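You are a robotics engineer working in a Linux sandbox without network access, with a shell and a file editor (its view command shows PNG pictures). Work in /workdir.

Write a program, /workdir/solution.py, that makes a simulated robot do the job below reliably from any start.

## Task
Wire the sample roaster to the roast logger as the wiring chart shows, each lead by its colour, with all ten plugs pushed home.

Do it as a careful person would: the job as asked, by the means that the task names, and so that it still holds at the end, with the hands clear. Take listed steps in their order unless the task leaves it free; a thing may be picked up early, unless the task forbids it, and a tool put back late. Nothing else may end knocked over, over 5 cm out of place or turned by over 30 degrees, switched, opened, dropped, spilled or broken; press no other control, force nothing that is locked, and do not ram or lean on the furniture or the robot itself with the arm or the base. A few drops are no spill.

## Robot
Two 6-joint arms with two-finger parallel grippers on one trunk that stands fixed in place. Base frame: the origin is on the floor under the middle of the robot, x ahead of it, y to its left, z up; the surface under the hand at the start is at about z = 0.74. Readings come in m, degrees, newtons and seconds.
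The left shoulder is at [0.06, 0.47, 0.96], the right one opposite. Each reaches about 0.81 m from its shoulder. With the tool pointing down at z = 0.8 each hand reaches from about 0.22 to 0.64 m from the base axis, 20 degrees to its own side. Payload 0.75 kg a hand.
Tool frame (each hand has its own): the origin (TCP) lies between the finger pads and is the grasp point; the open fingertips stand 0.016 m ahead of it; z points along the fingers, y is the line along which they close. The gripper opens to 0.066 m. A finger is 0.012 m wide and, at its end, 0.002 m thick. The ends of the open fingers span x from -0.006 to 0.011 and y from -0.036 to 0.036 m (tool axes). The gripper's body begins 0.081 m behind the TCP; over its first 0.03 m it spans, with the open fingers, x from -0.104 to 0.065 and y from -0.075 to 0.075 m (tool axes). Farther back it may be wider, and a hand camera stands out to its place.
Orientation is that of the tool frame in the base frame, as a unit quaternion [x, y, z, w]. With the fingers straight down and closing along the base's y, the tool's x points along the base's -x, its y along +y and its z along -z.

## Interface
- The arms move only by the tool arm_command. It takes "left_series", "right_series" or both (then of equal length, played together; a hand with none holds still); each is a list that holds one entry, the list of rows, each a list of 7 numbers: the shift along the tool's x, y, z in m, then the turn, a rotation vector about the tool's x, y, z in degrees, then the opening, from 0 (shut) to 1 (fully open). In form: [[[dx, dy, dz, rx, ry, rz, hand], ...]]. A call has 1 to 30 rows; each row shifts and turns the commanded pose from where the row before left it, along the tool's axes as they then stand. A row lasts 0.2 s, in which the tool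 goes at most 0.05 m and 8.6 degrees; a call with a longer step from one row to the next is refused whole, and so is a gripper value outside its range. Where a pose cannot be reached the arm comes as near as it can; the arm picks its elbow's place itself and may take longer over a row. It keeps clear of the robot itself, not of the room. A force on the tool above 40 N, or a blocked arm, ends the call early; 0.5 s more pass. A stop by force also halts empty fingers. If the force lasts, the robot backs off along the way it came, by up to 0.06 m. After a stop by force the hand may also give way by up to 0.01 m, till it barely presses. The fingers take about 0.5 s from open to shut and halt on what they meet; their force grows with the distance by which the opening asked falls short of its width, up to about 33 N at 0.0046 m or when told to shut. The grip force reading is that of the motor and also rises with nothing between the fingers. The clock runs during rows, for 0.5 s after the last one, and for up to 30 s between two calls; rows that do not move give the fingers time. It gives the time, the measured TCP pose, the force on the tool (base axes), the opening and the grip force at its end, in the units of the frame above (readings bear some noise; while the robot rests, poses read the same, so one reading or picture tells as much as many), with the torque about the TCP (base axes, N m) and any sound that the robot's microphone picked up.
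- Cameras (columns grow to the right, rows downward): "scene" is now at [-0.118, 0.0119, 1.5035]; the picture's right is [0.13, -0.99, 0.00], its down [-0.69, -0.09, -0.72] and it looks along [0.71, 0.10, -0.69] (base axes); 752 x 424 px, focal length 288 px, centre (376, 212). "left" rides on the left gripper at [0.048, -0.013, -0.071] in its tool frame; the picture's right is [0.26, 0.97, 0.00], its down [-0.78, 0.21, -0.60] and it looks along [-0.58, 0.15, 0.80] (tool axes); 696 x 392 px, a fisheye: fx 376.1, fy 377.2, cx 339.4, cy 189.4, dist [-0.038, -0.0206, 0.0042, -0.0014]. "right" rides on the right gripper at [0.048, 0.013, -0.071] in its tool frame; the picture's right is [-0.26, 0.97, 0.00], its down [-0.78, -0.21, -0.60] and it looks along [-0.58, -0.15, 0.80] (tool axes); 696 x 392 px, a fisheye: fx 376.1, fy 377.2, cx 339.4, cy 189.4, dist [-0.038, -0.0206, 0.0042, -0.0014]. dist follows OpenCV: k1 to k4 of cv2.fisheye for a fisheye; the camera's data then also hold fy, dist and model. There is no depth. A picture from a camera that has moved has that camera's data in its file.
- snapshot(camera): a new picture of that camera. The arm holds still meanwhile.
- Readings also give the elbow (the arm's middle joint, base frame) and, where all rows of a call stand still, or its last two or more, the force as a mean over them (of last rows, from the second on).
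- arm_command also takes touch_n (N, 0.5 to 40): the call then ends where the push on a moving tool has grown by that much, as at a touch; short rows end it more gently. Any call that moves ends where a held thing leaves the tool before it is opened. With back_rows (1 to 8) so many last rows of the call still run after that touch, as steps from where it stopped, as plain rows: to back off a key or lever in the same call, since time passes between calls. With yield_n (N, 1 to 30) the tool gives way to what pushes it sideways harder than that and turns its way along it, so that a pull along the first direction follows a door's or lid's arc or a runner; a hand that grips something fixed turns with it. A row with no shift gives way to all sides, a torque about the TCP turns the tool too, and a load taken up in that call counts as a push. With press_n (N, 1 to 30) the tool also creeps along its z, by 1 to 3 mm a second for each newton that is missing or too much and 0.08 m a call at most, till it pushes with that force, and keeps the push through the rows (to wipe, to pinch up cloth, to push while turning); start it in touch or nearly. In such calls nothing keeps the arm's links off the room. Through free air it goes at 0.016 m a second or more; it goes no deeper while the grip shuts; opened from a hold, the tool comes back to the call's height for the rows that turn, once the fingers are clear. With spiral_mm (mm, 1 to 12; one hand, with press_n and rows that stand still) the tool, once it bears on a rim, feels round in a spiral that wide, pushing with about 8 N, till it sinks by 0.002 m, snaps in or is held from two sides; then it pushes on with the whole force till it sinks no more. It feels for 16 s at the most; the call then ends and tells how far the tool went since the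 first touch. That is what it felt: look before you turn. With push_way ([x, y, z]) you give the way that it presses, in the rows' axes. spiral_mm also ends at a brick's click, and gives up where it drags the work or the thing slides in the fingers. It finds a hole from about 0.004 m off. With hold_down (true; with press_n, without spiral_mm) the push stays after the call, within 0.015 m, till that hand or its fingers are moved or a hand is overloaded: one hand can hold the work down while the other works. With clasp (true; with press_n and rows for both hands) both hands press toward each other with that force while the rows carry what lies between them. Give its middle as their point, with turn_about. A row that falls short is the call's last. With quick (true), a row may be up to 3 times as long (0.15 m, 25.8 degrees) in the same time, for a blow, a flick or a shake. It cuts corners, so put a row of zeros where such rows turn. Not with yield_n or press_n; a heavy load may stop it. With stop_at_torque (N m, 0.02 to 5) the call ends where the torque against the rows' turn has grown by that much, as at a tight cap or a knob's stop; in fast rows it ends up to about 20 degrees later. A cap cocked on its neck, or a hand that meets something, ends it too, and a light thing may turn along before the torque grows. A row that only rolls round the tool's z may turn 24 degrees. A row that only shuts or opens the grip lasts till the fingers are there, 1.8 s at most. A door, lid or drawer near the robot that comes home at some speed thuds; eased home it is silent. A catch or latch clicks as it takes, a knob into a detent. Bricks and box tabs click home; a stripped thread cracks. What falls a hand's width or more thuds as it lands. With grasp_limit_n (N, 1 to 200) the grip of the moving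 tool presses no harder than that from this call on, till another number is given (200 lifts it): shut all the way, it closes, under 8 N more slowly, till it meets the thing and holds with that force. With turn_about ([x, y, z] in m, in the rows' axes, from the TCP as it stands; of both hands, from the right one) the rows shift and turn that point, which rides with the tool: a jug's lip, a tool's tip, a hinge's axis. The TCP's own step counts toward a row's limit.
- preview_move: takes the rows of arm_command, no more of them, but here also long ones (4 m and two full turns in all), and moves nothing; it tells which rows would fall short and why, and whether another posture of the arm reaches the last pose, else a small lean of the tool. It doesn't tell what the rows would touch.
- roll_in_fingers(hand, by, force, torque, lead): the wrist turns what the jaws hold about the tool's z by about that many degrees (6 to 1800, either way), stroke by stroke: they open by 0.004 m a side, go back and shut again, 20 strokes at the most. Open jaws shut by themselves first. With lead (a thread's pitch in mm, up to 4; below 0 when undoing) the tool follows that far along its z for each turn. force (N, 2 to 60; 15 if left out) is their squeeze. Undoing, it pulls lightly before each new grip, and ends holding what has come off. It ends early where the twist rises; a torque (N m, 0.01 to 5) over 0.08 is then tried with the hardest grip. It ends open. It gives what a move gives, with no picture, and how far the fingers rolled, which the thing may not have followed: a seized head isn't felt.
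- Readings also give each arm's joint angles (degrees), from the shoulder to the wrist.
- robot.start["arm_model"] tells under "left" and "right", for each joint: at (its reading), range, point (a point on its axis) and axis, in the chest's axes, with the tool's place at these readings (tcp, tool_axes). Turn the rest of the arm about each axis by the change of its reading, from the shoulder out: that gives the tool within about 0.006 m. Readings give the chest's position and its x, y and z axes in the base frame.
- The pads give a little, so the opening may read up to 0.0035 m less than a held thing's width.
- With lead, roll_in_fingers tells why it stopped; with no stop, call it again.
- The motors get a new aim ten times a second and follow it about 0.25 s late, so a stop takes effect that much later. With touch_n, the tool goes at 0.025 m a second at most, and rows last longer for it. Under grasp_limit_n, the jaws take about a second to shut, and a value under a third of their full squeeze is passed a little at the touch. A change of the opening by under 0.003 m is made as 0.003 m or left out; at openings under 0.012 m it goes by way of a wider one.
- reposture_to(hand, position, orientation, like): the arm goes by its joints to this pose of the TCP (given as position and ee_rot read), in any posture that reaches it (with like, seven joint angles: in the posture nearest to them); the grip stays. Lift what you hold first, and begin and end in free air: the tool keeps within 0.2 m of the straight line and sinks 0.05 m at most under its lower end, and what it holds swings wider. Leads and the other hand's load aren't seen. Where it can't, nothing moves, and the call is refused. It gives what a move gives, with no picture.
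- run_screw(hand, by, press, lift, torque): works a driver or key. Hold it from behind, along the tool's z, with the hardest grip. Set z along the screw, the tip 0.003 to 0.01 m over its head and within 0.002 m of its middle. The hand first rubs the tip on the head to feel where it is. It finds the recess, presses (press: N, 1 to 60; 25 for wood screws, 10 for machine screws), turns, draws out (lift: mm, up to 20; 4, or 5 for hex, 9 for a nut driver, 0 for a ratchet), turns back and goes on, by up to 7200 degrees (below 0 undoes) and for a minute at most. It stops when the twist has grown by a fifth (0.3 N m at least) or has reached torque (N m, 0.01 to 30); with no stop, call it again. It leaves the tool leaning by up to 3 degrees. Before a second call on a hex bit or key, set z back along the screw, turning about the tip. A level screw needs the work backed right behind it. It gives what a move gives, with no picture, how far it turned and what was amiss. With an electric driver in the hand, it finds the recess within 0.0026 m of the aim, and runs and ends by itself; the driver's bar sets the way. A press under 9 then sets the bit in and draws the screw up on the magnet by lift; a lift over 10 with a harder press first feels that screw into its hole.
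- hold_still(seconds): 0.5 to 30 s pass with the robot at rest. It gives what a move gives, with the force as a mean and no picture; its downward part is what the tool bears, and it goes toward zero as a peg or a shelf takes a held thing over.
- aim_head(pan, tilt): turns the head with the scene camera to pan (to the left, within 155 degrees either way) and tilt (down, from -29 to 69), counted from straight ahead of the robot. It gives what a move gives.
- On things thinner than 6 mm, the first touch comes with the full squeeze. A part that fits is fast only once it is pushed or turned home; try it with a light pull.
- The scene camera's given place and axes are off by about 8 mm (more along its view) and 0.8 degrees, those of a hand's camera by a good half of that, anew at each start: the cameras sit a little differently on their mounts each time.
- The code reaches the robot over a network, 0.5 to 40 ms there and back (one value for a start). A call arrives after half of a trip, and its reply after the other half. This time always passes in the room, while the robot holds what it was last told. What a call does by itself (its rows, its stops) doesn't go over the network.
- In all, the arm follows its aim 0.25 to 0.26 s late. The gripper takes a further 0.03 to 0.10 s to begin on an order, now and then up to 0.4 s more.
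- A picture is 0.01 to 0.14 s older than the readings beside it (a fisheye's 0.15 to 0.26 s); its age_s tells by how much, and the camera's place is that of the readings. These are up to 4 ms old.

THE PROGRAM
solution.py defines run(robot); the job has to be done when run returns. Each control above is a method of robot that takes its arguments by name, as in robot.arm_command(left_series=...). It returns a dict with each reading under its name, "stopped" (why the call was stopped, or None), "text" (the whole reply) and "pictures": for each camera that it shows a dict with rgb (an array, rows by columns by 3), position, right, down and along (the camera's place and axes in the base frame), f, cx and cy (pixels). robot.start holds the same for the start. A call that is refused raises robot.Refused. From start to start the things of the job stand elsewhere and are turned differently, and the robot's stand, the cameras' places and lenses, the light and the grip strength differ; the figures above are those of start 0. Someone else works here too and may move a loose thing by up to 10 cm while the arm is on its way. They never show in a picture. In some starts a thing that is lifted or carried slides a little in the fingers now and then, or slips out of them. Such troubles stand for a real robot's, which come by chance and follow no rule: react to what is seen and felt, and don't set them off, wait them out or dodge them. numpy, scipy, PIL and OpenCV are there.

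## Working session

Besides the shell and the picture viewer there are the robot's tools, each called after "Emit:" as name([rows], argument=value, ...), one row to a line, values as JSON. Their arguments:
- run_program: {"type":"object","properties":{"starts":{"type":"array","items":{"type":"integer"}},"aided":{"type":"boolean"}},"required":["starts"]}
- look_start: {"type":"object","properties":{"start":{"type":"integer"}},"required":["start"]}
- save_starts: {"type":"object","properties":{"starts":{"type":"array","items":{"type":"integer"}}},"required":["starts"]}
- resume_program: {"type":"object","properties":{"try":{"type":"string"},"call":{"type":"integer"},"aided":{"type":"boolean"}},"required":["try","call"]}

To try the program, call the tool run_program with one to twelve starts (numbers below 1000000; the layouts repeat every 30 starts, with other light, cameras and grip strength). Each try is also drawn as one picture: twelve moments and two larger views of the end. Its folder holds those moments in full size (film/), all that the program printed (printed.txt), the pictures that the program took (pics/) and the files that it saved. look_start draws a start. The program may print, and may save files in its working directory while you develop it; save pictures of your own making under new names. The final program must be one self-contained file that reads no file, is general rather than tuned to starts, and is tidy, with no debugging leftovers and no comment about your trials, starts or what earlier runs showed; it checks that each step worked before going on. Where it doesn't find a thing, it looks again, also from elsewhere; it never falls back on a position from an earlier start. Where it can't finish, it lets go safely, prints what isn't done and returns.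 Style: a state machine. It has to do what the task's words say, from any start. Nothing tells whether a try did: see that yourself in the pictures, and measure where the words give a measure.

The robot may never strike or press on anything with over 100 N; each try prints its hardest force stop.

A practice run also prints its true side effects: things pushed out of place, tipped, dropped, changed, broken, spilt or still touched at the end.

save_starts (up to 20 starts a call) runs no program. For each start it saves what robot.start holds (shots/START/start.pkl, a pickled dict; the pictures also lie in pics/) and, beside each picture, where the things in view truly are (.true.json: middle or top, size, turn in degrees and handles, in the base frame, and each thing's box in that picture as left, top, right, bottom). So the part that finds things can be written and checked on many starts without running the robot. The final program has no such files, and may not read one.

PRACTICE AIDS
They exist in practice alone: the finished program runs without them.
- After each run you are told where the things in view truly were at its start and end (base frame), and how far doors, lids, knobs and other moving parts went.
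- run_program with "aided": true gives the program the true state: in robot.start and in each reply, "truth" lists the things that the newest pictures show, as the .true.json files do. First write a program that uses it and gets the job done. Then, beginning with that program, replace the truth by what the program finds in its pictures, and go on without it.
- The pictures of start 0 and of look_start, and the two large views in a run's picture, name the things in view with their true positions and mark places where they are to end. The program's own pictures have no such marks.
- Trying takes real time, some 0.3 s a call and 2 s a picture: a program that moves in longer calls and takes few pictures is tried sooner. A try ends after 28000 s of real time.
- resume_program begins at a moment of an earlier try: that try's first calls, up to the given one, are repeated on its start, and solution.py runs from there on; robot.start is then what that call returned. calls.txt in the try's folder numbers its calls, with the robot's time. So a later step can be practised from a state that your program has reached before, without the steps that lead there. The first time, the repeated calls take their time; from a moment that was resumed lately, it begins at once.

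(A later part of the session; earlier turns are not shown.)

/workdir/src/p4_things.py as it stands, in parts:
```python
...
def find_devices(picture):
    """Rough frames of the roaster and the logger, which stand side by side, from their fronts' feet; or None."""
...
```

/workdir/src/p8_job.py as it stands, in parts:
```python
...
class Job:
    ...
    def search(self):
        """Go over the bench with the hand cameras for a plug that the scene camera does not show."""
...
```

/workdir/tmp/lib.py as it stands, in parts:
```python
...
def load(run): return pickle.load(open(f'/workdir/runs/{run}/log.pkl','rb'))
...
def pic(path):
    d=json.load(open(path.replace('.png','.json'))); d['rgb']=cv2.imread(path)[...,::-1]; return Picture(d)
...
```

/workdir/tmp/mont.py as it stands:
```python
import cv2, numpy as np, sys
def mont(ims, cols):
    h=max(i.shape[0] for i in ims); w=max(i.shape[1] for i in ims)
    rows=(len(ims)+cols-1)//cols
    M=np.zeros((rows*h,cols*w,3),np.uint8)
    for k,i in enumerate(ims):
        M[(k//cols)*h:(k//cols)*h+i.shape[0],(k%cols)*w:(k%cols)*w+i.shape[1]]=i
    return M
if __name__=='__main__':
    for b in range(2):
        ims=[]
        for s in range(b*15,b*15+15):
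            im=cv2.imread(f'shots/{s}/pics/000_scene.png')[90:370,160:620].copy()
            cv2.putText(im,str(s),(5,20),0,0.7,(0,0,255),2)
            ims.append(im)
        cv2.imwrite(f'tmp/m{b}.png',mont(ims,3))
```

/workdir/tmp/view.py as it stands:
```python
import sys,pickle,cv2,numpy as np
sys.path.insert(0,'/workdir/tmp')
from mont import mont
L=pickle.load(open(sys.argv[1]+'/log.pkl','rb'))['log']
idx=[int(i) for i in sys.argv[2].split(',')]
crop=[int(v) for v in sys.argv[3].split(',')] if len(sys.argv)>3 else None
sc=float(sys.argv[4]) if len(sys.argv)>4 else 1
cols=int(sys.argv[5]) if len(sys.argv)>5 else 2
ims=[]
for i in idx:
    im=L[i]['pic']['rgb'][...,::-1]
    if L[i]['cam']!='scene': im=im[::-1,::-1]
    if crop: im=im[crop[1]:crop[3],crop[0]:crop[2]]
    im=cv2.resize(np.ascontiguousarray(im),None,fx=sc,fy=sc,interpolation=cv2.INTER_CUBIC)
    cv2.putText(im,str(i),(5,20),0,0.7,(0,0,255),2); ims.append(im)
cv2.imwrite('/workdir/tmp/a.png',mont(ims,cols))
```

View /workdir/runs/029_start58/film.png

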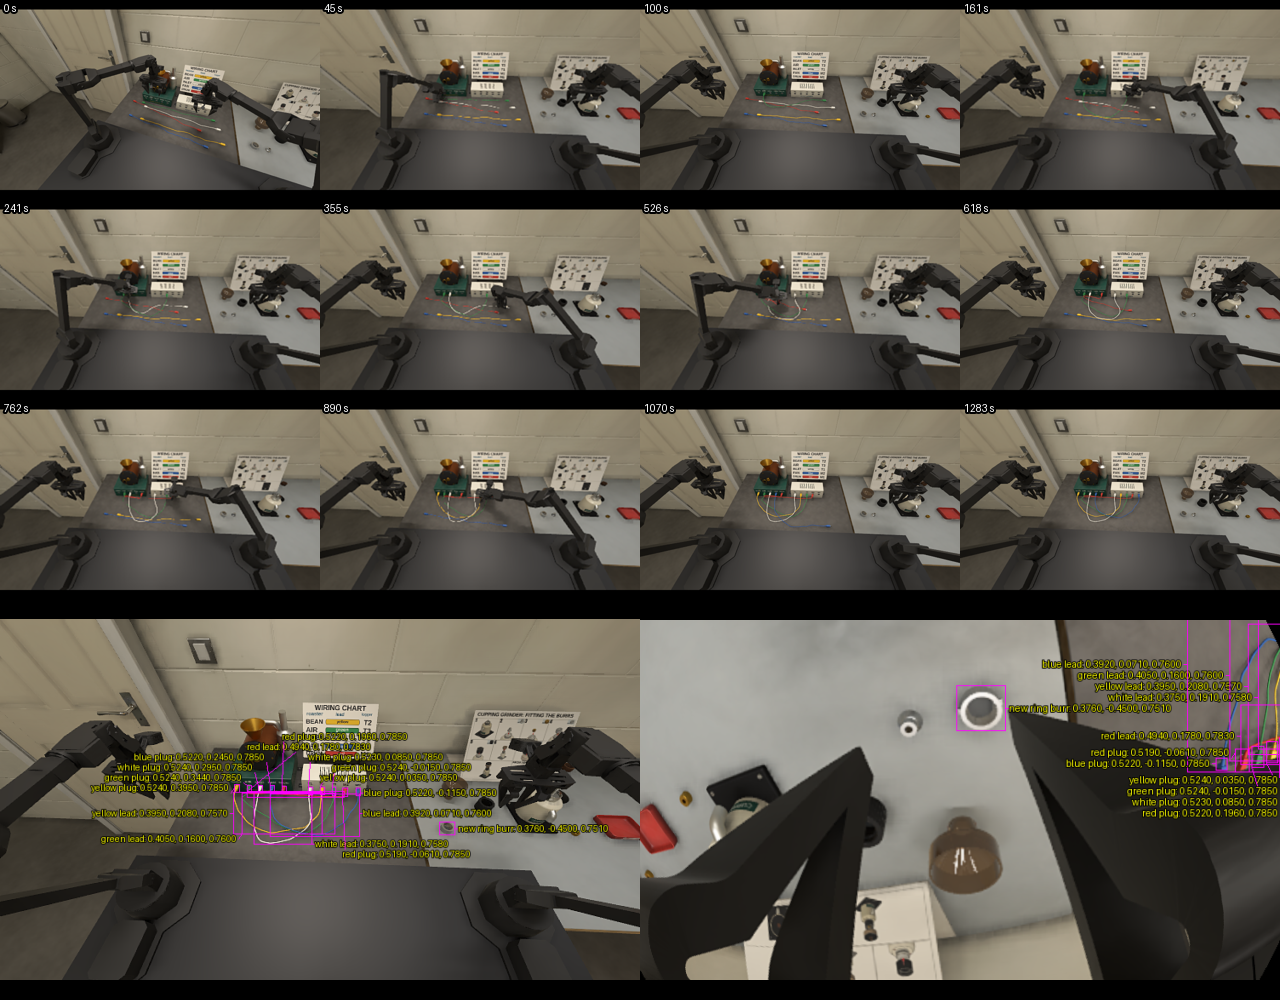

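```bash
cd /workdir && sed -n 56,262p runs/029_start58/notes.txt | grep -v "creep 8\|sight_front \[\|seek_plug\|^[0-9]* survey\|release" | cut -c1-330
```

```text
    -> the white plug for socket 3 of the roaster [476.  366.4 747. ] [ 0.  0. 80.]
136 locate the white plug for socket 3 of the roaster
    grip left False 32 -12 0.02 0 0
138 grasp the white plug for socket 3 of the roaster
     sight_plug [473.7 371.6 745.9] [-0.3  2.9 86.2] #22 0.79
     creep 13: (-6.2 -1.9 -0.9) (-5.5 -1.9 -1.5) (-4.6 -2.1 -1.7) #22
     close_on 0.0130 [ 0.1  3.  17.4] [-166.2  -31.5  178.8] #22
     sight_held None #23 0.52 0.25 0.23 0.26 0.45 0.53
157 carry the white plug for socket 3 of the roaster
     sight_held [-8.3  0.5 22.6] [-178.1  -28.7  179.3] #24 0.59 0.19 0.14 0.23 0.73 0.77
159 line_up the white plug for socket 3 of the roaster
     creep 13: (-17.8 0.0 -0.6) (-15.6 0.1 -0.6) (-14.4 0.2 -0.1) #24
     sight_held [-9.   0.7 24.3] [-178.6  -26.   179.7] #25 0.77 0.87
175 insert the white plug for socket 3 of the roaster
     creep 14: (-5.4 -0.7 -0.2) (-3.7 0.6 0.6) (-2.1 -0.6 0.6) (-0.9 1.0 -0.9) (0.6 -0.4 -0.1) (1.8 -0.3 0.7) (3.1 0.5 -0.8) (4.7 -0.1 -0.0) (5.2 -0.4 -0.3) (5.6 -0.5 -0.3) #25
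      TEXT 199 ['stopped in row 2 (left hand): the held thing left the tool; the commanded pose is now the measured one']
     press 10: (6.6 -0.4 -0.2 14N) (10.1 -0.4 0.7 20N) (10.8 -1.0 0.9 25N) (12.6 -1.5 0.7 31N) (15.4 -1.0 0.5 32N) (17.8 -1.1 0.9 33N) (21.5 -1.1 1.9 28N) (25.7 -1.2 2.8 30N) (31.1 -1.0 4.7 29N) (35.5 2.0 6.9 3N) q [ 27.  30. 102. -38.  31.  59.] #25
202 check the white plug for socket 3 of the roaster
     sight_seated [-20.9  -0.    0.1] [11.5  0.6 -1.6] #26 0.56 0.75 0.83
204 push_again the white plug for socket 3 of the roaster
     creep 9: (-2.3 0.1 -0.4) (-0.6 0.1 0.6) (1.6 0.0 0.6) #26
     close_on 0.0053 [-17.2   0.6  24.8] [ 179.9  -41.8 -179.7] #26
      TEXT 224 ['stopped in row 2 (left hand): the force on the tool passed its limit at 40 N (the readings are from after the ']
     press 8: (7.3 -0.6 0.1 13N) (8.1 -1.2 1.1 16N) (8.5 -2.1 2.0 22N) (8.8 -2.7 2.6 29N) (9.6 -3.3 3.2 34N) (10.9 -3.1 3.5 32N) (11.4 -3.3 4.3 38N) (10.9 -1.6 3.4 2N) q [ 34.  29. 118. -94.  29. 120.] #26
227 check the white plug for socket 3 of the roaster
     sight_seated [-18.9  -0.3   0.1] [12.1  0.3 -1. ] #27 0.80 0.81 0.82
229 push_again the white plug for socket 3 of the roaster
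     close_on 0.0130 [-1.  -0.   9.4] [ 179.9  -31.9 -179.7] #27
240 draw_back the white plug for socket 3 of the roaster
     sight_held [-0.5  0.1 10.1] [-178.9  -31.   179.7] #28 1.00
243 line_up the white plug for socket 3 of the roaster
     creep 12: (-18.4 -1.1 0.1) (-16.0 -0.2 0.1) (-13.6 -0.1 -0.4) #28
     sight_held [-0.5  0.1 10.2] [-179.1  -30.9  179.9] #29 1.00
258 insert the white plug for socket 3 of the roaster
     creep 16: (-4.6 -0.5 -0.4) (-2.4 0.9 -0.7) (-1.4 0.0 0.1) (-0.4 0.1 -0.7) (1.8 -0.5 -0.0) (2.5 -0.1 -0.0) (3.2 -0.1 0.1) (4.0 -0.1 -0.2) (4.3 -0.2 -0.1) (6.9 -0.1 -0.1) #29
      TEXT 278 ['heard: snap']
     press 5: (7.8 -0.3 -0.1 15N) (9.1 -0.3 -0.1 17N) (10.4 -0.4 -0.2 26N) (14.3 -0.4 -0.3 19N) (14.5 -0.5 -0.2 26N) q [ 29.  31. 105. -49.  28.  71.] #29
282 check the white plug for socket 3 of the roaster
     sight_seated [-13.5   0.1   0.1] [8.1 0.3 0.6] #30 0.99 1.00 0.49
    -> the white plug for socket 1 of the logger [ 432.  -173.8  747. ] [   0.    0. -100.]
286 locate the white plug for socket 1 of the logger
    grip right False 32 0 0.025 0 0
288 grasp the white plug for socket 1 of the logger
     sight_plug [ 431.5 -174.7  745.7] [  -1.6    2.8 -102. ] #33 0.99
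     close_on 0.0130 [0.8 0.7 9.2] [-179.8  -32.   180. ] #33
     sight_held [ 0.1  0.1 10.5] [ 179.   -30.9 -179. ] #34 0.68 0.64 0.60 0.22 0.67 0.67
302 carry the white plug for socket 1 of the logger
     sight_held [-0.5  0.1 11.1] [ 179.7  -30.4 -179.4] #35 0.86
304 line_up the white plug for socket 1 of the logger
     creep 11: (-17.3 0.4 0.8) (-16.3 0.7 -0.3) (-14.0 -1.2 -0.3) #35
     sight_held [-0.5  0.1 11.2] [ 179.8  -30.2 -179.6] #36 0.86
318 insert the white plug for socket 1 of the logger
     creep 14: (-6.6 -0.3 0.7) (-5.8 0.0 -0.7) (-4.5 -0.2 -0.3) (-2.5 -0.2 0.8) (-0.6 0.1 0.2) (1.0 -0.3 0.2) (2.1 -0.0 0.4) (2.8 -0.0 -0.1) (2.8 0.1 -0.2) (2.9 0.3 -0.8) #36
      TEXT 337 ['stopped in row 2 (right hand): the force on the tool passed its limit at 40 N (the readings are from after the']
     press 5: (5.6 0.2 -1.1 7N) (8.1 0.1 -0.7 23N) (9.7 0.1 -0.8 20N) (10.9 -0.1 -0.6 37N) (11.1 0.2 -1.7 12N) q [ 52.  63.  47. -12.  28.  70.] #36
340 check the white plug for socket 1 of the logger
     sight_seated [-17.8  -0.4  -0.4] [29.   0.8  1. ] #37 0.86 0.87 0.87
342 push_again the white plug for socket 1 of the logger
     creep 9: (-3.6 0.4 0.2) (-1.7 -0.4 -0.8) (1.0 0.7 -1.0) #37
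     close_on 0.0059 [-18.2  -0.9  25.8] [ 180.   -41.9 -180. ] #37
      TEXT 366 ['stopped in row 2 (right hand): the arm was blocked; the commanded pose is now the measured one']
     press 12: (9.9 -1.0 0.4 16N) (10.0 -0.9 0.6 10N) (10.1 -1.0 1.2 16N) (10.4 0.4 1.3 24N) (10.5 0.4 1.5 21N) (10.5 0.6 2.1 21N) (10.8 0.6 2.2 19N) (10.9 0.8 2.8 29N) (11.2 0.6 2.8 34N) (11.1 0.8 2.8 32N) (11.4 0.8 3.0 36N) (11.2 1.4 2.6 4N) q [ 58.  60.  57. -55.  26. 114.] #37
369 check the white plug for socket 1 of the logger
     sight_seated [-18.2  -0.5  -0.6] [30.1  0.6  1.2] #38 0.90 0.86 0.85
371 push_again the white plug for socket 1 of the logger
     creep 9: (-4.0 -1.2 -0.6) (-1.6 -0.1 0.0) (0.7 -0.2 -0.2) #38
     close_on 0.0130 [ 0.3 -0.2 10.1] [ 179.9  -31.6 -180. ] #38
383 draw_back the white plug for socket 1 of the logger
     sight_held [ 0.5  0.1 10.5] [ 179.5  -32.2 -179.3] #39 0.79 0.74 0.72 0.67 0.80 0.74
386 line_up the white plug for socket 1 of the logger
     creep 12: (-16.8 -0.2 0.5) (-15.5 -0.1 1.1) (-14.1 -0.8 -0.6) #39
     sight_held [ 1.   0.1 10.5] [-179.7  -30.   179.9] #40 0.86
401 insert the white plug for socket 1 of the logger
     creep 15: (-5.8 0.2 -0.4) (-4.4 -0.2 -0.2) (-3.0 -0.2 0.1) (-1.5 0.7 0.7) (-0.0 0.4 0.1) (1.8 -0.8 -0.5) (3.0 0.3 -0.6) (3.2 0.5 -1.1) (3.2 0.5 -1.1) (3.1 0.5 -1.2) #40
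      TEXT 422 ['heard: snap', 'stopped in row 2 (right hand): the force on the tool passed its limit at 40 N (the readings are from after the']
     press 6: (3.2 0.4 -1.1 27N) (5.1 0.1 -0.6 18N) (9.4 0.2 -0.6 29N) (10.9 0.1 -0.7 19N) (11.5 -0.0 -1.0 38N) (13.9 0.6 -1.4 16N) q [ 52.  63.  46. -11.  28.  68.] #40
425 check the white plug for socket 1 of the logger
     sight_seated [-14.3  -0.3  -0.2] [30.9  0.4  1.5] #41 0.85 0.85 0.79
    -> the red plug for socket 5 of the roaster [506.  490.2 747. ] [ 0.  0. 75.]
429 locate the red plug for socket 5 of the roaster
    grip left False 32 -18 0.025 0 0
431 grasp the red plug for socket 5 of the roaster
     sight_plug [501.8 494.3 745.6] [-1.8  2.7 79.4] #44 1.00 1.00
     creep 10: (-1.8 2.6 -0.3) (-0.9 3.1 -1.0) (-0.1 1.8 -1.0) #44
     close_on 0.0132 [ 0.8  0.1 12.4] [-161.8  -31.8  179.4] #44
     sight_held [-2.2  0.2 13. ] [-178.3  -28.6  179.9] #45 1.00
447 carry the red plug for socket 5 of the roaster
     sight_held [-2.3  0.3 13.1] [-178.5  -28.9  179.7] #46 1.00
449 line_up the red plug for socket 5 of the roaster
     creep 11: (-18.0 -0.1 0.6) (-16.0 -0.3 0.0) (-14.4 -0.3 -0.2) #46
     sight_held [-2.2  0.2 12.9] [-178.6  -29.   179.8] #47 1.00
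463 insert the red plug for socket 5 of the roaster
     creep 16: (-3.6 -0.2 -0.5) (-2.5 -0.4 -0.2) (-1.0 0.7 0.1) (0.7 0.5 -0.1) (1.7 0.3 -0.6) (2.7 0.2 -0.7) (3.2 0.1 -0.8) (4.4 -0.0 -0.9) (4.6 -0.1 -0.9) (4.7 -0.2 -0.9) #47
      TEXT 482 ['heard: snap']
     press 4: (6.2 -0.1 -0.7 21N) (7.2 -0.3 -0.9 26N) (11.4 -0.3 -1.0 20N) (11.6 -0.6 -1.1 29N) q [ 37.  36.  93. -34.  31.  66.] #47
486 check the red plug for socket 5 of the roaster
     sight_seated [-12.9   0.4  -0.2] [2.4 1.2 0.5] #48 1.00 1.00 1.00 1.00 0.51 0.51
    -> the red plug for socket 4 of the logger [404.   -3.7 747. ] [   0.    0. -105.]
490 locate the red plug for socket 4 of the logger
    grip right True 0 0 0.025 0 0
492 grasp the red plug for socket 4 of the logger
     sight_plug [402.5  -1.2 745.1] [  -2.2    1.1 -106.3] #51 0.86 0.85
     close_on 0.0130 [ 1.6 -0.2 13.3] [-180.     0.1  180. ] #51
     sight_held [ 1.4  0.1 13.2] [ 179.4   -4.5 -179.5] #52 0.82 0.82 0.82 0.81 0.76 0.75
506 set_down the red plug for socket 4 of the logger
     choose_spot [400.  -60.9 747. ] [  0.   0. -50.] #52
     creep 12: (-1.2 0.8 -0.2) (-0.1 1.0 -0.3) (1.1 1.1 -0.3) #52
    -> the red plug for socket 4 of the logger [396.  -47.7 747. ] [  0.   0. -85.]
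525 locate the red plug for socket 4 of the logger
    grip right False 14 0 0.025 0 0
527 grasp the red plug for socket 4 of the logger
     sight_plug [394.3 -47.2 745.6] [ -0.8   3.1 -87.3] #55 1.00 1.00
     close_on 0.0130 [ 1.5  0.1 10.7] [-179.8  -14.   179.9] #55
     sight_held [ 1.   0.1 11.7] [179.9 -15.7 179.9] #56 0.99
541 carry the red plug for socket 4 of the logger
     sight_held [ 0.7  0.  12.8] [ 179.8  -11.1 -179.2] #57 1.00
543 line_up the red plug for socket 4 of the logger
     creep 14: (-19.5 -0.5 -0.7) (-17.6 -0.3 -1.0) (-14.7 -0.1 -0.4) #57
     sight_held [ 0.8  0.  12.7] [-179.8   -9.9 -179. ] #58 1.00
560 insert the red plug for socket 4 of the logger
     creep 14: (-9.3 -0.3 -0.0) (-6.7 -0.7 -0.1) (-4.7 -0.6 0.3) (-3.8 -0.9 -0.5) (-2.6 -0.5 -0.8) (-1.7 -0.6 0.2) (0.7 0.3 -0.4) (0.8 0.4 -0.5) (0.9 0.5 -0.6) (0.8 0.4 -0.7) #58
      TEXT 580 ['stopped in row 2 (right hand): the force on the tool passed its limit at 40 N (the readings are from after the']
     press 6: (2.8 0.6 -0.9 7N) (5.5 0.7 -1.0 15N) (6.7 0.7 -1.2 33N) (7.1 0.7 -1.4 35N) (8.0 0.5 -1.5 38N) (7.8 0.9 -1.7 2N) q [39. 51. 61.  9. 49. 36.] #58
583 check the red plug for socket 4 of the logger
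     sight_seated [-17.4   1.9   0.5] [14.   0.8 -4.2] #59 0.91 0.91 0.92 0.89 0.94 0.95
585 push_again the red plug for socket 4 of the logger
     creep 10: (-2.5 1.3 -0.9) (-1.3 1.8 -1.1) (-0.5 1.9 -1.1) #59
  TROUBLE the fingers shut on nothing
598 recover the red plug for socket 4 of the logger
601 check the red plug for socket 4 of the logger
     sight_seated [-18.3   2.2   0.3] [18.7  0.1 -3.9] #60 0.86 0.80 0.84 0.81 0.85 0.81
603 push_again the red plug for socket 4 of the logger
     creep 9: (-1.6 0.4 0.1) (-0.6 0.4 -0.1) (2.1 0.1 0.0) #60
     close_on 0.0136 [0.8 0.1 9. ] [-180.   -31.9  179.2] #60
615 draw_back the red plug for socket 4 of the logger
     sight_held [-0.3  0.  11.1] [ 179.5  -30.8 -178.4] #61 0.92
618 line_up the red plug for socket 4 of the logger
     creep 17: (-17.6 0.1 0.1) (-15.6 0.2 0.0) (-13.0 0.4 0.1) #61
     sight_held [-0.3 -0.  11.1] [ 179.5  -30.6 -178.3] #62 0.93
638 insert the red plug for socket 4 of the logger
     creep 13: (-7.0 -0.0 0.2) (-6.4 -0.1 0.4) (-4.6 -0.2 -0.6) (-2.8 0.0 0.3) (-1.0 0.2 -0.4) (0.2 -0.1 -0.8) (1.3 0.2 0.0) (1.4 0.3 -0.2) (1.5 0.3 -0.1) (1.7 0.3 -0.4) #62
      TEXT 655 ['heard: snap']
     press 5: (2.3 0.4 -0.1 14N) (4.2 0.1 -0.1 24N) (6.4 -0.1 -0.2 26N) (11.1 -0.2 0.0 24N) (11.3 -0.2 -0.1 24N) q [ 48.  50.  67. -30.  45.  64.] #62
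659 check the red plug for socket 4 of the logger
     sight_seated None #63 0.43 0.43 0.39 0.39 0.23 0.24
     fit_disc 0.55 #63 0.55
     sight_seated None #64 0.47 0.54 0.50 0.49 0.24 0.25
     fit_disc 0.53 #64 0.53
     sight_seated [-13.8   1.9  -0.4] [ 5.6 -0.8 -3.5] #65 0.63 0.55 0.47 0.47 0.10 0.09
    -> the yellow plug for socket 1 of the roaster [346.  342.2 747. ] [ 0.  0. 75.]
667 locate the yellow plug for socket 1 of the roaster
    grip left False 32 0 0.025 0 0
669 grasp the yellow plug for socket 1 of the roaster
     sight_plug [342.8 347.4 746.5] [ 0.9  1.5 83. ] #68 1.00 1.00
     creep 9: (-2.5 -0.2 0.5) (-0.9 -0.2 -0.0) (-0.7 -0.4 -0.1) #68
     close_on 0.0130 [ 0.5  0.1 11.3] [-179.7  -32.2  179.6] #68
     sight_held [-0.1  0.  11.8] [ 179.2  -31.5 -178.8] #69 1.00
684 carry the yellow plug for socket 1 of the roaster
     sight_held [-0.1  0.  11.8] [ 179.4  -31.4 -179.3] #70 1.00
686 line_up the yellow plug for socket 1 of the roaster
     creep 12: (-18.8 -0.5 0.5) (-16.3 1.0 -0.0) (-13.9 0.6 -1.0) #70
     sight_held [-0.   0.  11.6] [ 179.6  -31.5 -179.4] #71 1.00
```

```bash
cd /workdir && python3 tmp/view.py runs/029_start58 51,52,55,56,57,58,59,63,65 100,0,596,392 0.85 3
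```

```text
(no output)
```

View /workdir/tmp/a.png

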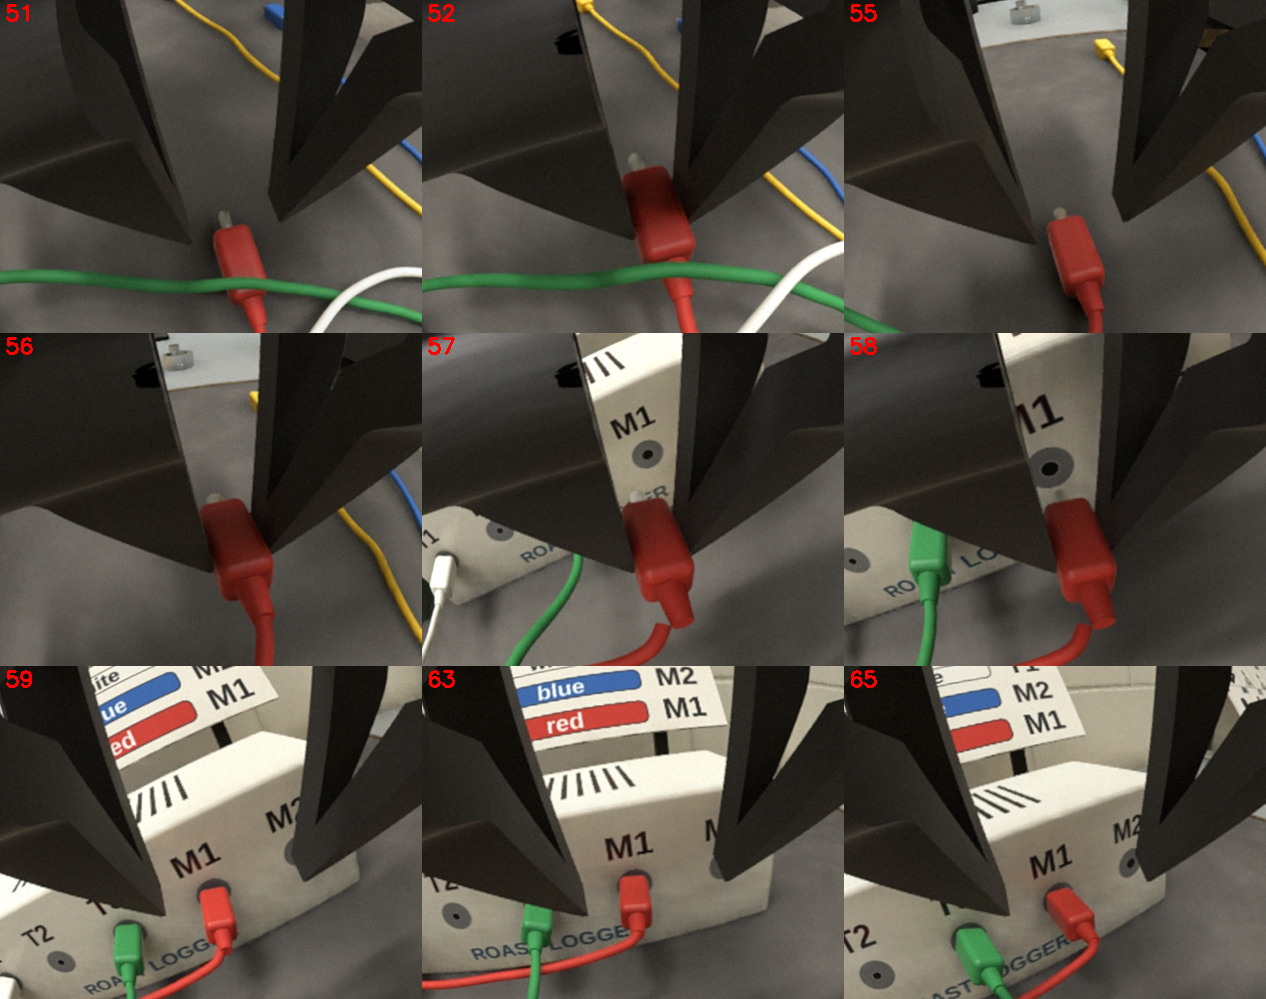

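```bash
cd /workdir && python3 - <<'EOF'
import pickle
L=pickle.load(open('runs/029_start58/log.pkl','rb'))['log']
print([i for i,l in enumerate(L) if l['cam']=='scene'])
EOF
python3 tmp/view.py runs/029_start58 6,13,20,31,42,49,53,66 200,150,470,290 2.3 2
```

```text
[0, 6, 13, 20, 31, 42, 49, 53, 66, 73, 80, 91]
```

View /workdir/tmp/a.png

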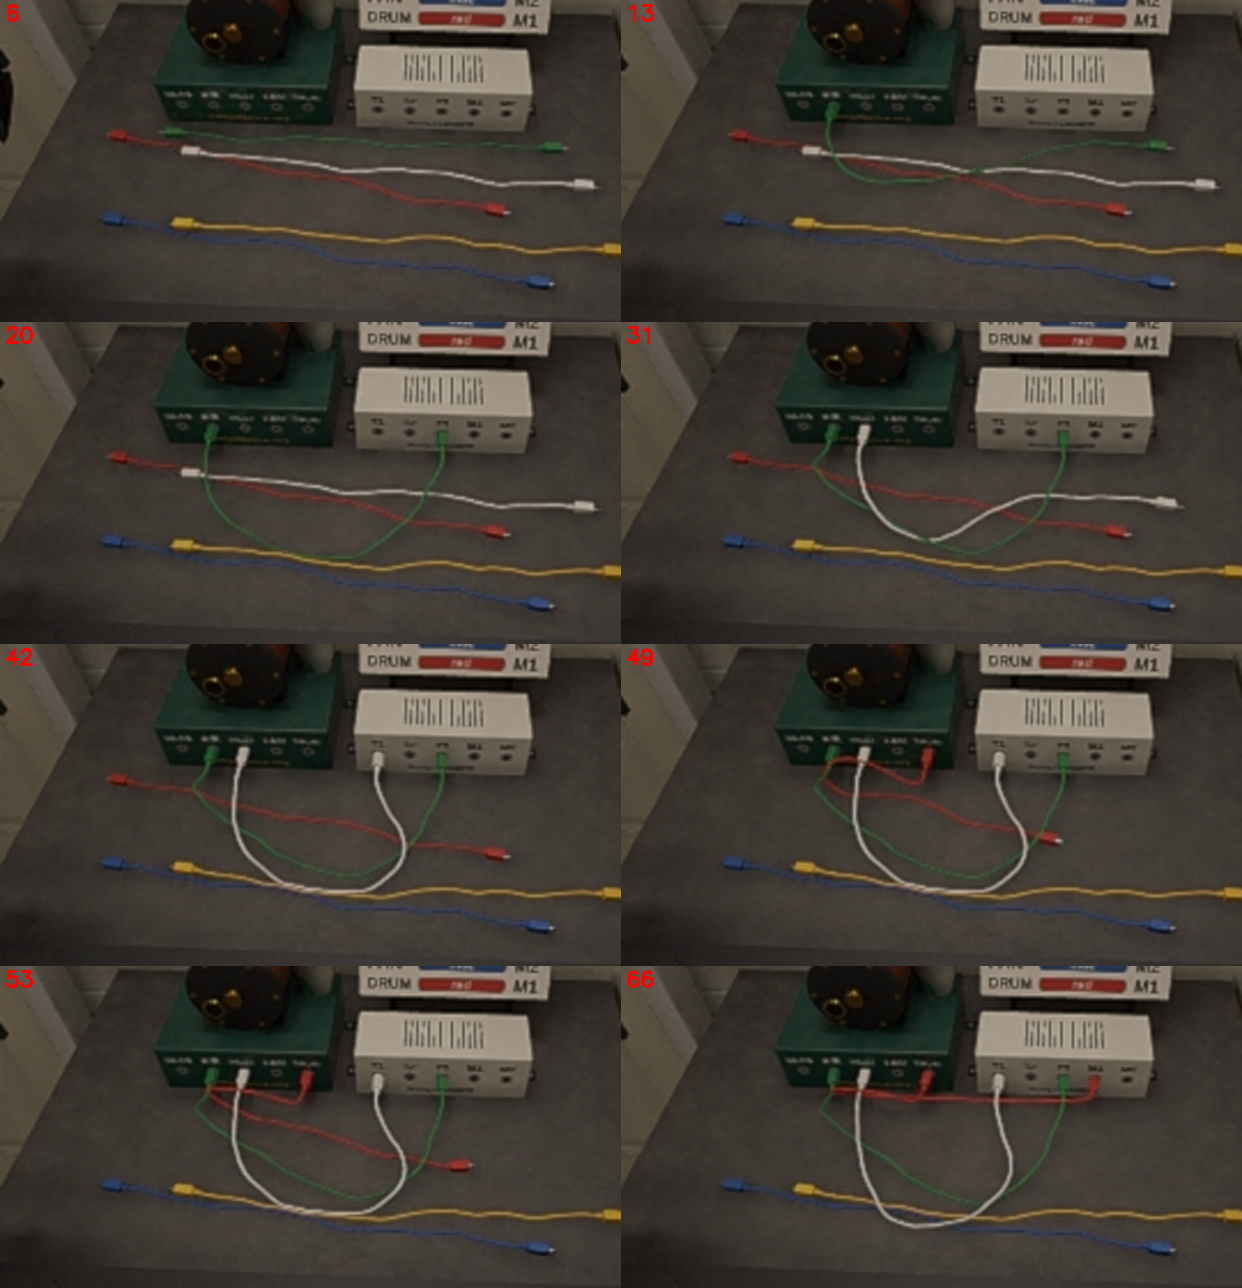

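```bash
cd /workdir && sed -n '106,122p;266,292p' runs/029_start42/notes.txt | cut -c1-200; sed -n 8,20p runs/029_start48/notes.txt | cut -c1-200; grep -A12 "push_again" runs/024_start1/notes.txt | grep "press\|seated" | cut -c1-250 | head -8; python3 tmp/view.py runs/029_start48 7,8,9 0,0,696,392 0.9 2
```

```text
    -> the white plug for socket 1 of the logger [ 406. -188.  747.] [  0.   0. -90.]
282 locate the white plug for socket 1 of the logger
     seek_plug [ 407.4 -183.4  747. ] [  0.4   0.4 -86.3] #48 0.81
    grip right False 32 0 0.025 0 0
284 grasp the white plug for socket 1 of the logger
     sight_plug [ 407.  -183.7  746.4] [ -0.9   1.1 -86.6] #49 0.76
     creep 9: (-5.2 -0.9 -0.8) (-4.1 -0.7 -0.9) (-3.6 -0.6 -0.9) #49
     close_on 0.0130 [-0.   0.6 13.8] [ 179.4  -31.9 -179.4] #49
     sight_held [-1.   0.7 16.2] [-179.6  -34.2  179.5] #50 0.64 0.55 0.53 0.22 0.56 0.58
299 carry the white plug for socket 1 of the logger
      TEXT 300 ['stopped in row 4 (right hand): the held thing left the tool; the commanded pose is now the measured one']
  TROUBLE the right arm was stopped: stopped in row 4 (right hand): the held thing left the tool; the commanded pose is now the measured one
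300 recover the white plug for socket 1 of the logger
303 survey the white plug for socket 1 of the logger
    -> the white plug for socket 1 of the logger [ 444. -220.  747.] [  0.   0. -60.]
305 locate the white plug for socket 1 of the logger
     seek_plug [ 445.4 -216.7  746.9] [ -0.1   2.1 -63.7] #52 0.87 0.88 0.38
665 survey the blue plug for socket 4 of the roaster
665 check the white plug for socket 1 of the logger
     sight_front [ 526.1 -111.1  782.8] #93 0.64
     sight_seated [-13.3  -0.1  -0.2] [16.9  1.3  0.3] #93 0.91 0.90 0.37
668 survey the white plug for socket 1 of the logger
668 check the yellow plug for socket 2 of the logger
     sight_front [ 526.1 -111.2  782.5] #94 0.96
     sight_seated [-13.5  -0.   -0.2] [-0.6  0.7 -0. ] #94 1.00 1.00 1.00 1.00 0.91 0.91
670 survey the yellow plug for socket 2 of the logger
670 check the green plug for socket 3 of the logger
     sight_front [ 526.1 -111.3  782.6] #95 0.94
     sight_seated [-13.7  -0.1  -0.2] [-4.3  0.3 -1.2] #95 0.96 0.96 0.95 0.95 0.78 0.79
672 survey the green plug for socket 3 of the logger
672 check the red plug for socket 4 of the logger
     sight_front [ 525.8 -111.1  782.9] #96 0.97
     sight_seated None #96 0.00 0.04 0.00 0.07 0.00 0.05
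     fit_disc 1.00 #96 1.00
     sight_front [ 526.2 -111.3  782.5] #97 0.98
     sight_seated None #97 0.00 0.08 0.00 0.01 0.00 0.13
     fit_disc 1.00 #97 1.00
     sight_front [ 525.7 -111.3  782.4] #98 1.00
     sight_seated None #98 0.00 0.06 0.00 0.05 0.00 0.06
     fit_disc 1.00 #98 1.00
678 survey the red plug for socket 4 of the logger
678 check the blue plug for socket 5 of the logger
     sight_front [ 525.9 -111.4  782.6] #99 1.00
     sight_seated [-13.   -0.   -0.3] [-13.1   0.7  -1.5] #99 0.90 0.89 0.89 0.89 0.35 0.38
    -> the green plug for socket 2 of the roaster [532. 243. 747.] [ 0.  0. 85.]
17 locate the green plug for socket 2 of the roaster
     seek_plug [533.2 245.9 746.4] [-1.6  3.1 84.9] #7 0.98 1.00 0.00 0.81 0.98 1.00
    grip left True 32 -24 0.016 0.026000000000000002 0
19 grasp the green plug for socket 2 of the roaster
     sight_plug [533.5 246.  746.2] [-0.3  3.4 85.9] #8 0.94 0.94
     creep 7: (-2.4 0.4 -0.5) (-1.2 -0.0 -0.5) (-0.8 0.1 -0.9) #8
  TROUBLE the fingers shut on nothing
30 recover the green plug for socket 2 of the roaster
33 survey the green plug for socket 2 of the roaster
    -> the green plug for socket 2 of the roaster [532. 245. 747.] [ 0.  0. 95.]
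35 locate the green plug for socket 2 of the roaster
  TROUBLE the green plug for socket 2 of the roaster is out of reach
```

View /workdir/tmp/a.png

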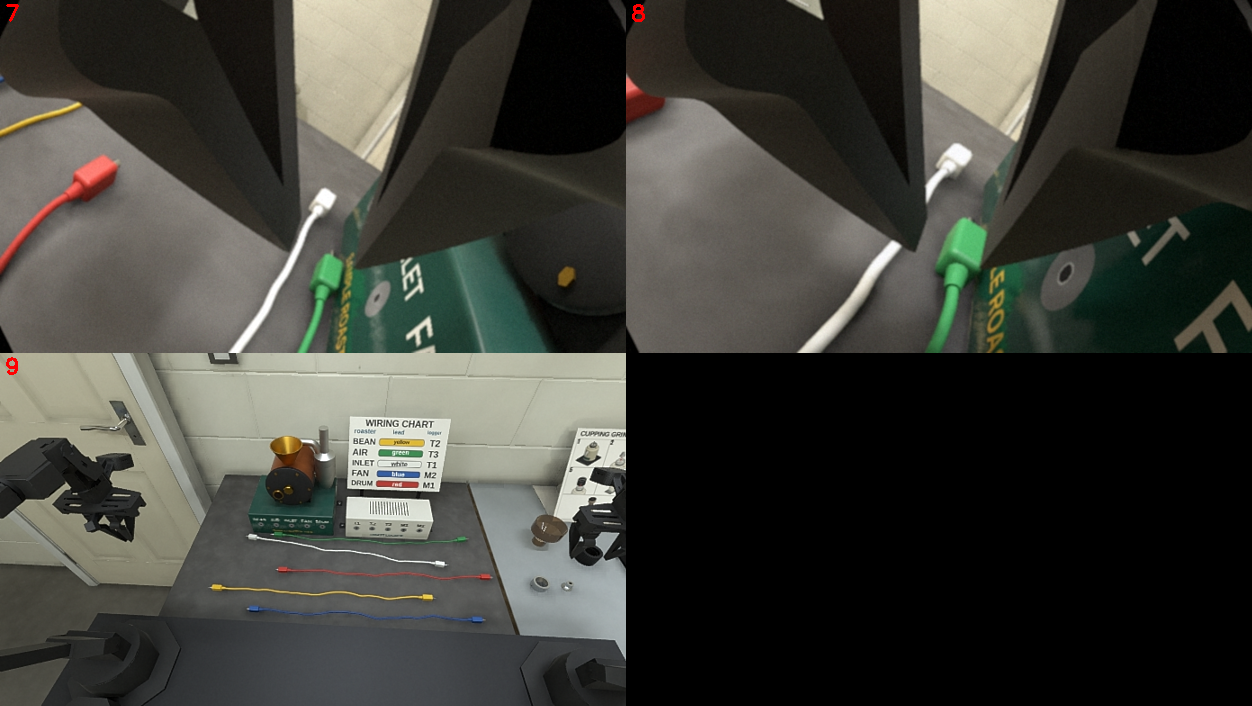

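```bash
cd /workdir && sed -n 27,33p runs/029_start48/calls.txt | cut -c1-260; ls runs/029_start48 shots/3 shots/3/pics; python3 - <<'EOF'
import json,glob,numpy as np
t=json.load(open(glob.glob('/workdir/shots/3/pics/*scene.true.json')[0]))
print(str(t)[:900])
EOF
```

```text
27 42.9 s arm_command
28 43.9 s arm_command
29 44.8 s arm_command
30 46.6 s arm_command
31 47.7 s arm_command
32 49.2 s arm_command
33 51.6 s arm_command
runs/029_start48:
cal.pkl
calls.txt
film
film.png
log.pkl
notes.txt
pics
printed.txt
solution.py

shots/3:
pics
start.pkl

shots/3/pics:
000_left.json
000_left.png
000_left.true.json
000_right.json
000_right.png
000_right.true.json
000_scene.json
000_scene.png
000_scene.true.json
{'time_s': 0.0, 'things': [{'name': 'yellow lead', 'centre': [0.393, -0.002, 0.743], 'corners': [[0.336, 0.266, 0.747], [0.467, -0.266, 0.747], [0.467, -0.266, 0.747], [0.336, 0.266, 0.747]], 'top_z': 0.747, 'box': [242, 195, 440, 254]}, {'name': 'yellow plug', 'centre': [0.331, 0.289, 0.747], 'size': [0.014, 0.014, 0.052], 'yaw': 13.0, 'tilt': 90, 'foot_top_z': [0.74, 0.754], 'box': [220, 251, 242, 260]}, {'name': 'yellow plug', 'centre': [0.469, -0.29, 0.747], 'size': [0.014, 0.014, 0.052], 'yaw': 3.0, 'tilt': 90, 'foot_top_z': [0.74, 0.754], 'box': [440, 191, 458, 198]}, {'name': 'green lead', 'centre': [0.473, 0.105, 0.743], 'corners': [[0.439, 0.381, 0.747], [0.515, -0.171, 0.747], [0.515, -0.171, 0.747], [0.439, 0.381, 0.747]], 'top_z': 0.747, 'box': [202, 185, 404, 224]}, {'name': 'green plug', 'centre': [0.437, 0.405, 0.747], 'size': [0.014, 0.014, 0.052], 'yaw': 5.0, 'tilt': 90,
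```

```bash
cd /workdir && cat > tmp/an60.py <<'EOF'
from lib import *
for s in range(30):
    p=pic(f'/workdir/shots/{s}/pics/000_scene.png'); F=find_devices(p)
    T=json.load(open(f'/workdir/shots/{s}/pics/000_scene.true.json'))['things']
    if not F: print(s,None); continue
    m=np.mean([f.p for f in F.values()],0)
    P=sorted([(t['centre'][0]-m[0],t['centre'][1]-m[1],t['name'][0]) for t in T if 'plug' in t['name']],reverse=True)
    print(s,(m[:2]*1000).round(),len(P),' '.join('%s(%.0f %.0f)'%(c,x*1000,y*1000) for x,y,c in P if x>-0.085), '| y:',*sorted(round(abs(y)*1000) for x,y,c in P)[:3])
EOF
cd tmp && python3 an60.py
```

```text
0 [564. 145.] 10 g(-51 305) r(-72 -223) | y: 208 223 226
1 [491. -55.] 10 r(-4 -362) g(-51 -414) r(-79 234) | y: 188 214 234
2 [540.  40.] 10 g(-34 -299) g(-41 307) w(-60 -203) r(-79 -269) | y: 203 240 269
3 [548. 110.] 10 r(-19 -392) g(-28 -305) w(-72 188) y(-79 -400) | y: 179 188 192
4 [534. 103.] 10 r(-35 235) r(-57 -366) | y: 162 201 235
5 [525.  59.] 10 r(-37 -246) r(-41 356) g(-62 -430) | y: 175 203 203
6 [546.  41.] 10 g(-22 358) r(-35 -399) r(-72 199) | y: 185 187 199
7 [549.  92.] 10 r(-22 293) g(-41 -321) g(-65 280) r(-81 -304) | y: 122 171 280
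8 [569.  53.] 10 w(-62 185) | y: 181 185 217
9 [522.  55.] 10 g(-22 -428) r(-23 293) g(-80 170) | y: 170 195 201
10 [566. 142.] 10 w(-63 164) | y: 164 173 229
11 [560. 131.] 10 g(-67 296) | y: 204 212 220
12 [525.  29.] 10 g(-14 263) r(-23 -419) g(-47 -340) r(-60 180) | y: 180 214 220
13 [540.  40.] 10 g(7 386) w(-76 -419) w(-83 186) | y: 186 211 212
14 [540. 148.] 10 g(-68 -301) w(-69 -229) g(-83 270) | y: 199 218 229
15 [533. -25.] 10 g(10 372) g(-48 -230) w(-54 -319) w(-56 286) | y: 165 175 230
16 [530.  34.] 10 w(-35 -186) g(-35 -401) w(-70 419) g(-77 204) | y: 186 204 222
17 [539.   2.] 10 g(-9 -379) g(-37 227) | y: 202 227 250
18 [534.  40.] 10 g(5 -400) g(-7 205) w(-21 286) | y: 163 205 219
19 [542.  67.] 10 g(-50 -261) w(-61 -456) r(-65 -383) | y: 138 215 246
20 [533.  41.] 10 g(-49 208) r(-58 369) | y: 208 226 236
21 [542.  55.] 10 g(-7 -389) g(-42 217) r(-45 -218) w(-66 344) | y: 168 217 218
22 [533.  82.] 10 g(-2 393) g(-31 -213) | y: 164 213 242
23 [531. 149.] 10 g(-37 175) | y: 175 183 213
24 [537. -16.] 10 g(-32 -238) w(-56 -299) g(-74 366) | y: 177 238 268
25 [528. -68.] 10 r(19 -350) w(-26 -324) w(-54 277) g(-67 -228) g(-83 374) | y: 228 234 235
26 [545.  16.] 10 w(-38 -260) g(-45 239) r(-69 -188) | y: 170 188 239
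27 [557.  52.] 10  | y: 180 205 226
28 [509. 139.] 10 g(-1 275) g(-8 -331) r(-12 357) w(-40 236) w(-80 -369) | y: 212 233 236
29 [546. -58.] 10 g(-38 -405) g(-51 201) y(-71 -179) r(-71 -291) | y: 179 201 239
```

```bash
cd /workdir && cat > tmp/seat.py <<'EOF'
import sys,re,collections
for r in sys.argv[1:]:
    D=collections.defaultdict(str); key=None
    for l in open(f'/workdir/runs/{r}/notes.txt'):
        m=re.match(r'\d+ (\w+) the (\w+) plug for socket \d of the (\w+)',l)
        if m:
            key=m[2][0]+m[3][0].upper()
            if m[1]=='release': D[key]+=' |'
        m=re.search(r'sight_seated \[ *([-\d.]+)',l)
        if m: D[key]+=' %.1f'%(-float(m[1])-14)
    print(r); [print('  ',k,v) for k,v in D.items()]
EOF
python3 tmp/seat.py 029_start42 029_start48 029_start62 | paste - - - - - - - - - - - | sed 's/\t */; /g'
```

```text
029_start42; gR  | -0.6 0.3 | 0.0 0.1; gL  | 0.2 -0.3 -0.1; rR  | -0.2 -0.1 0.1; rL  | -0.4 | -0.7 -0.8; wL  | -0.6 -0.7 -0.7; wR  | 0.2 0.5 0.7; yL  | -0.6 -0.5 -0.6; yR  | 0.2 0.8 0.5; bL  | -1.3 -1.0 -0.8; bR  | 0.5 0.4 0.4
029_start48; wR  | 0.2 -0.5 -0.6 -0.3 -0.5; wL  | -0.9 -0.5 -0.7 -0.3 | -0.7 -0.5; gL  | 0.0 -0.3 -0.4 -0.3 -0.3; rR  | -1.1 -0.5 -0.3 | -0.6 -0.5 -0.2; rL  | -0.6 -0.5 -0.4 -0.4 -0.5; yL  | -0.5 -0.5 -0.5 -0.6 -0.5; yR  | -1.1 -0.4 | -0.9 -0.7 -0.7 -0.4; bR  | -1.0 -0.7 -0.8 -0.4 | -0.5 -0.7; bL  | -1.0 -0.9 -0.9 -1.0 -0.9; 029_start62
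   gL  | 0.0 -0.6 -0.7 -0.6; wL  | 4.0 | 4.2 | -0.5 -0.2 -0.2 -0.3; gR  | -0.4 0.3 | 1.6 -0.6 0.0; wR  | -0.1 0.3 0.4 0.3; rL  | -0.7 -0.5 -0.5 -0.6; rR  | -0.8 -0.2 -0.1 | -0.3 -0.1; yR  | 0.1 0.1 0.3 0.7; yL  | -0.6 -0.6 -0.7 -0.5; bL  | -1.6 -1.5 -1.2 -1.3; bR  | 0.6 0.7 0.9 0.9; 
```

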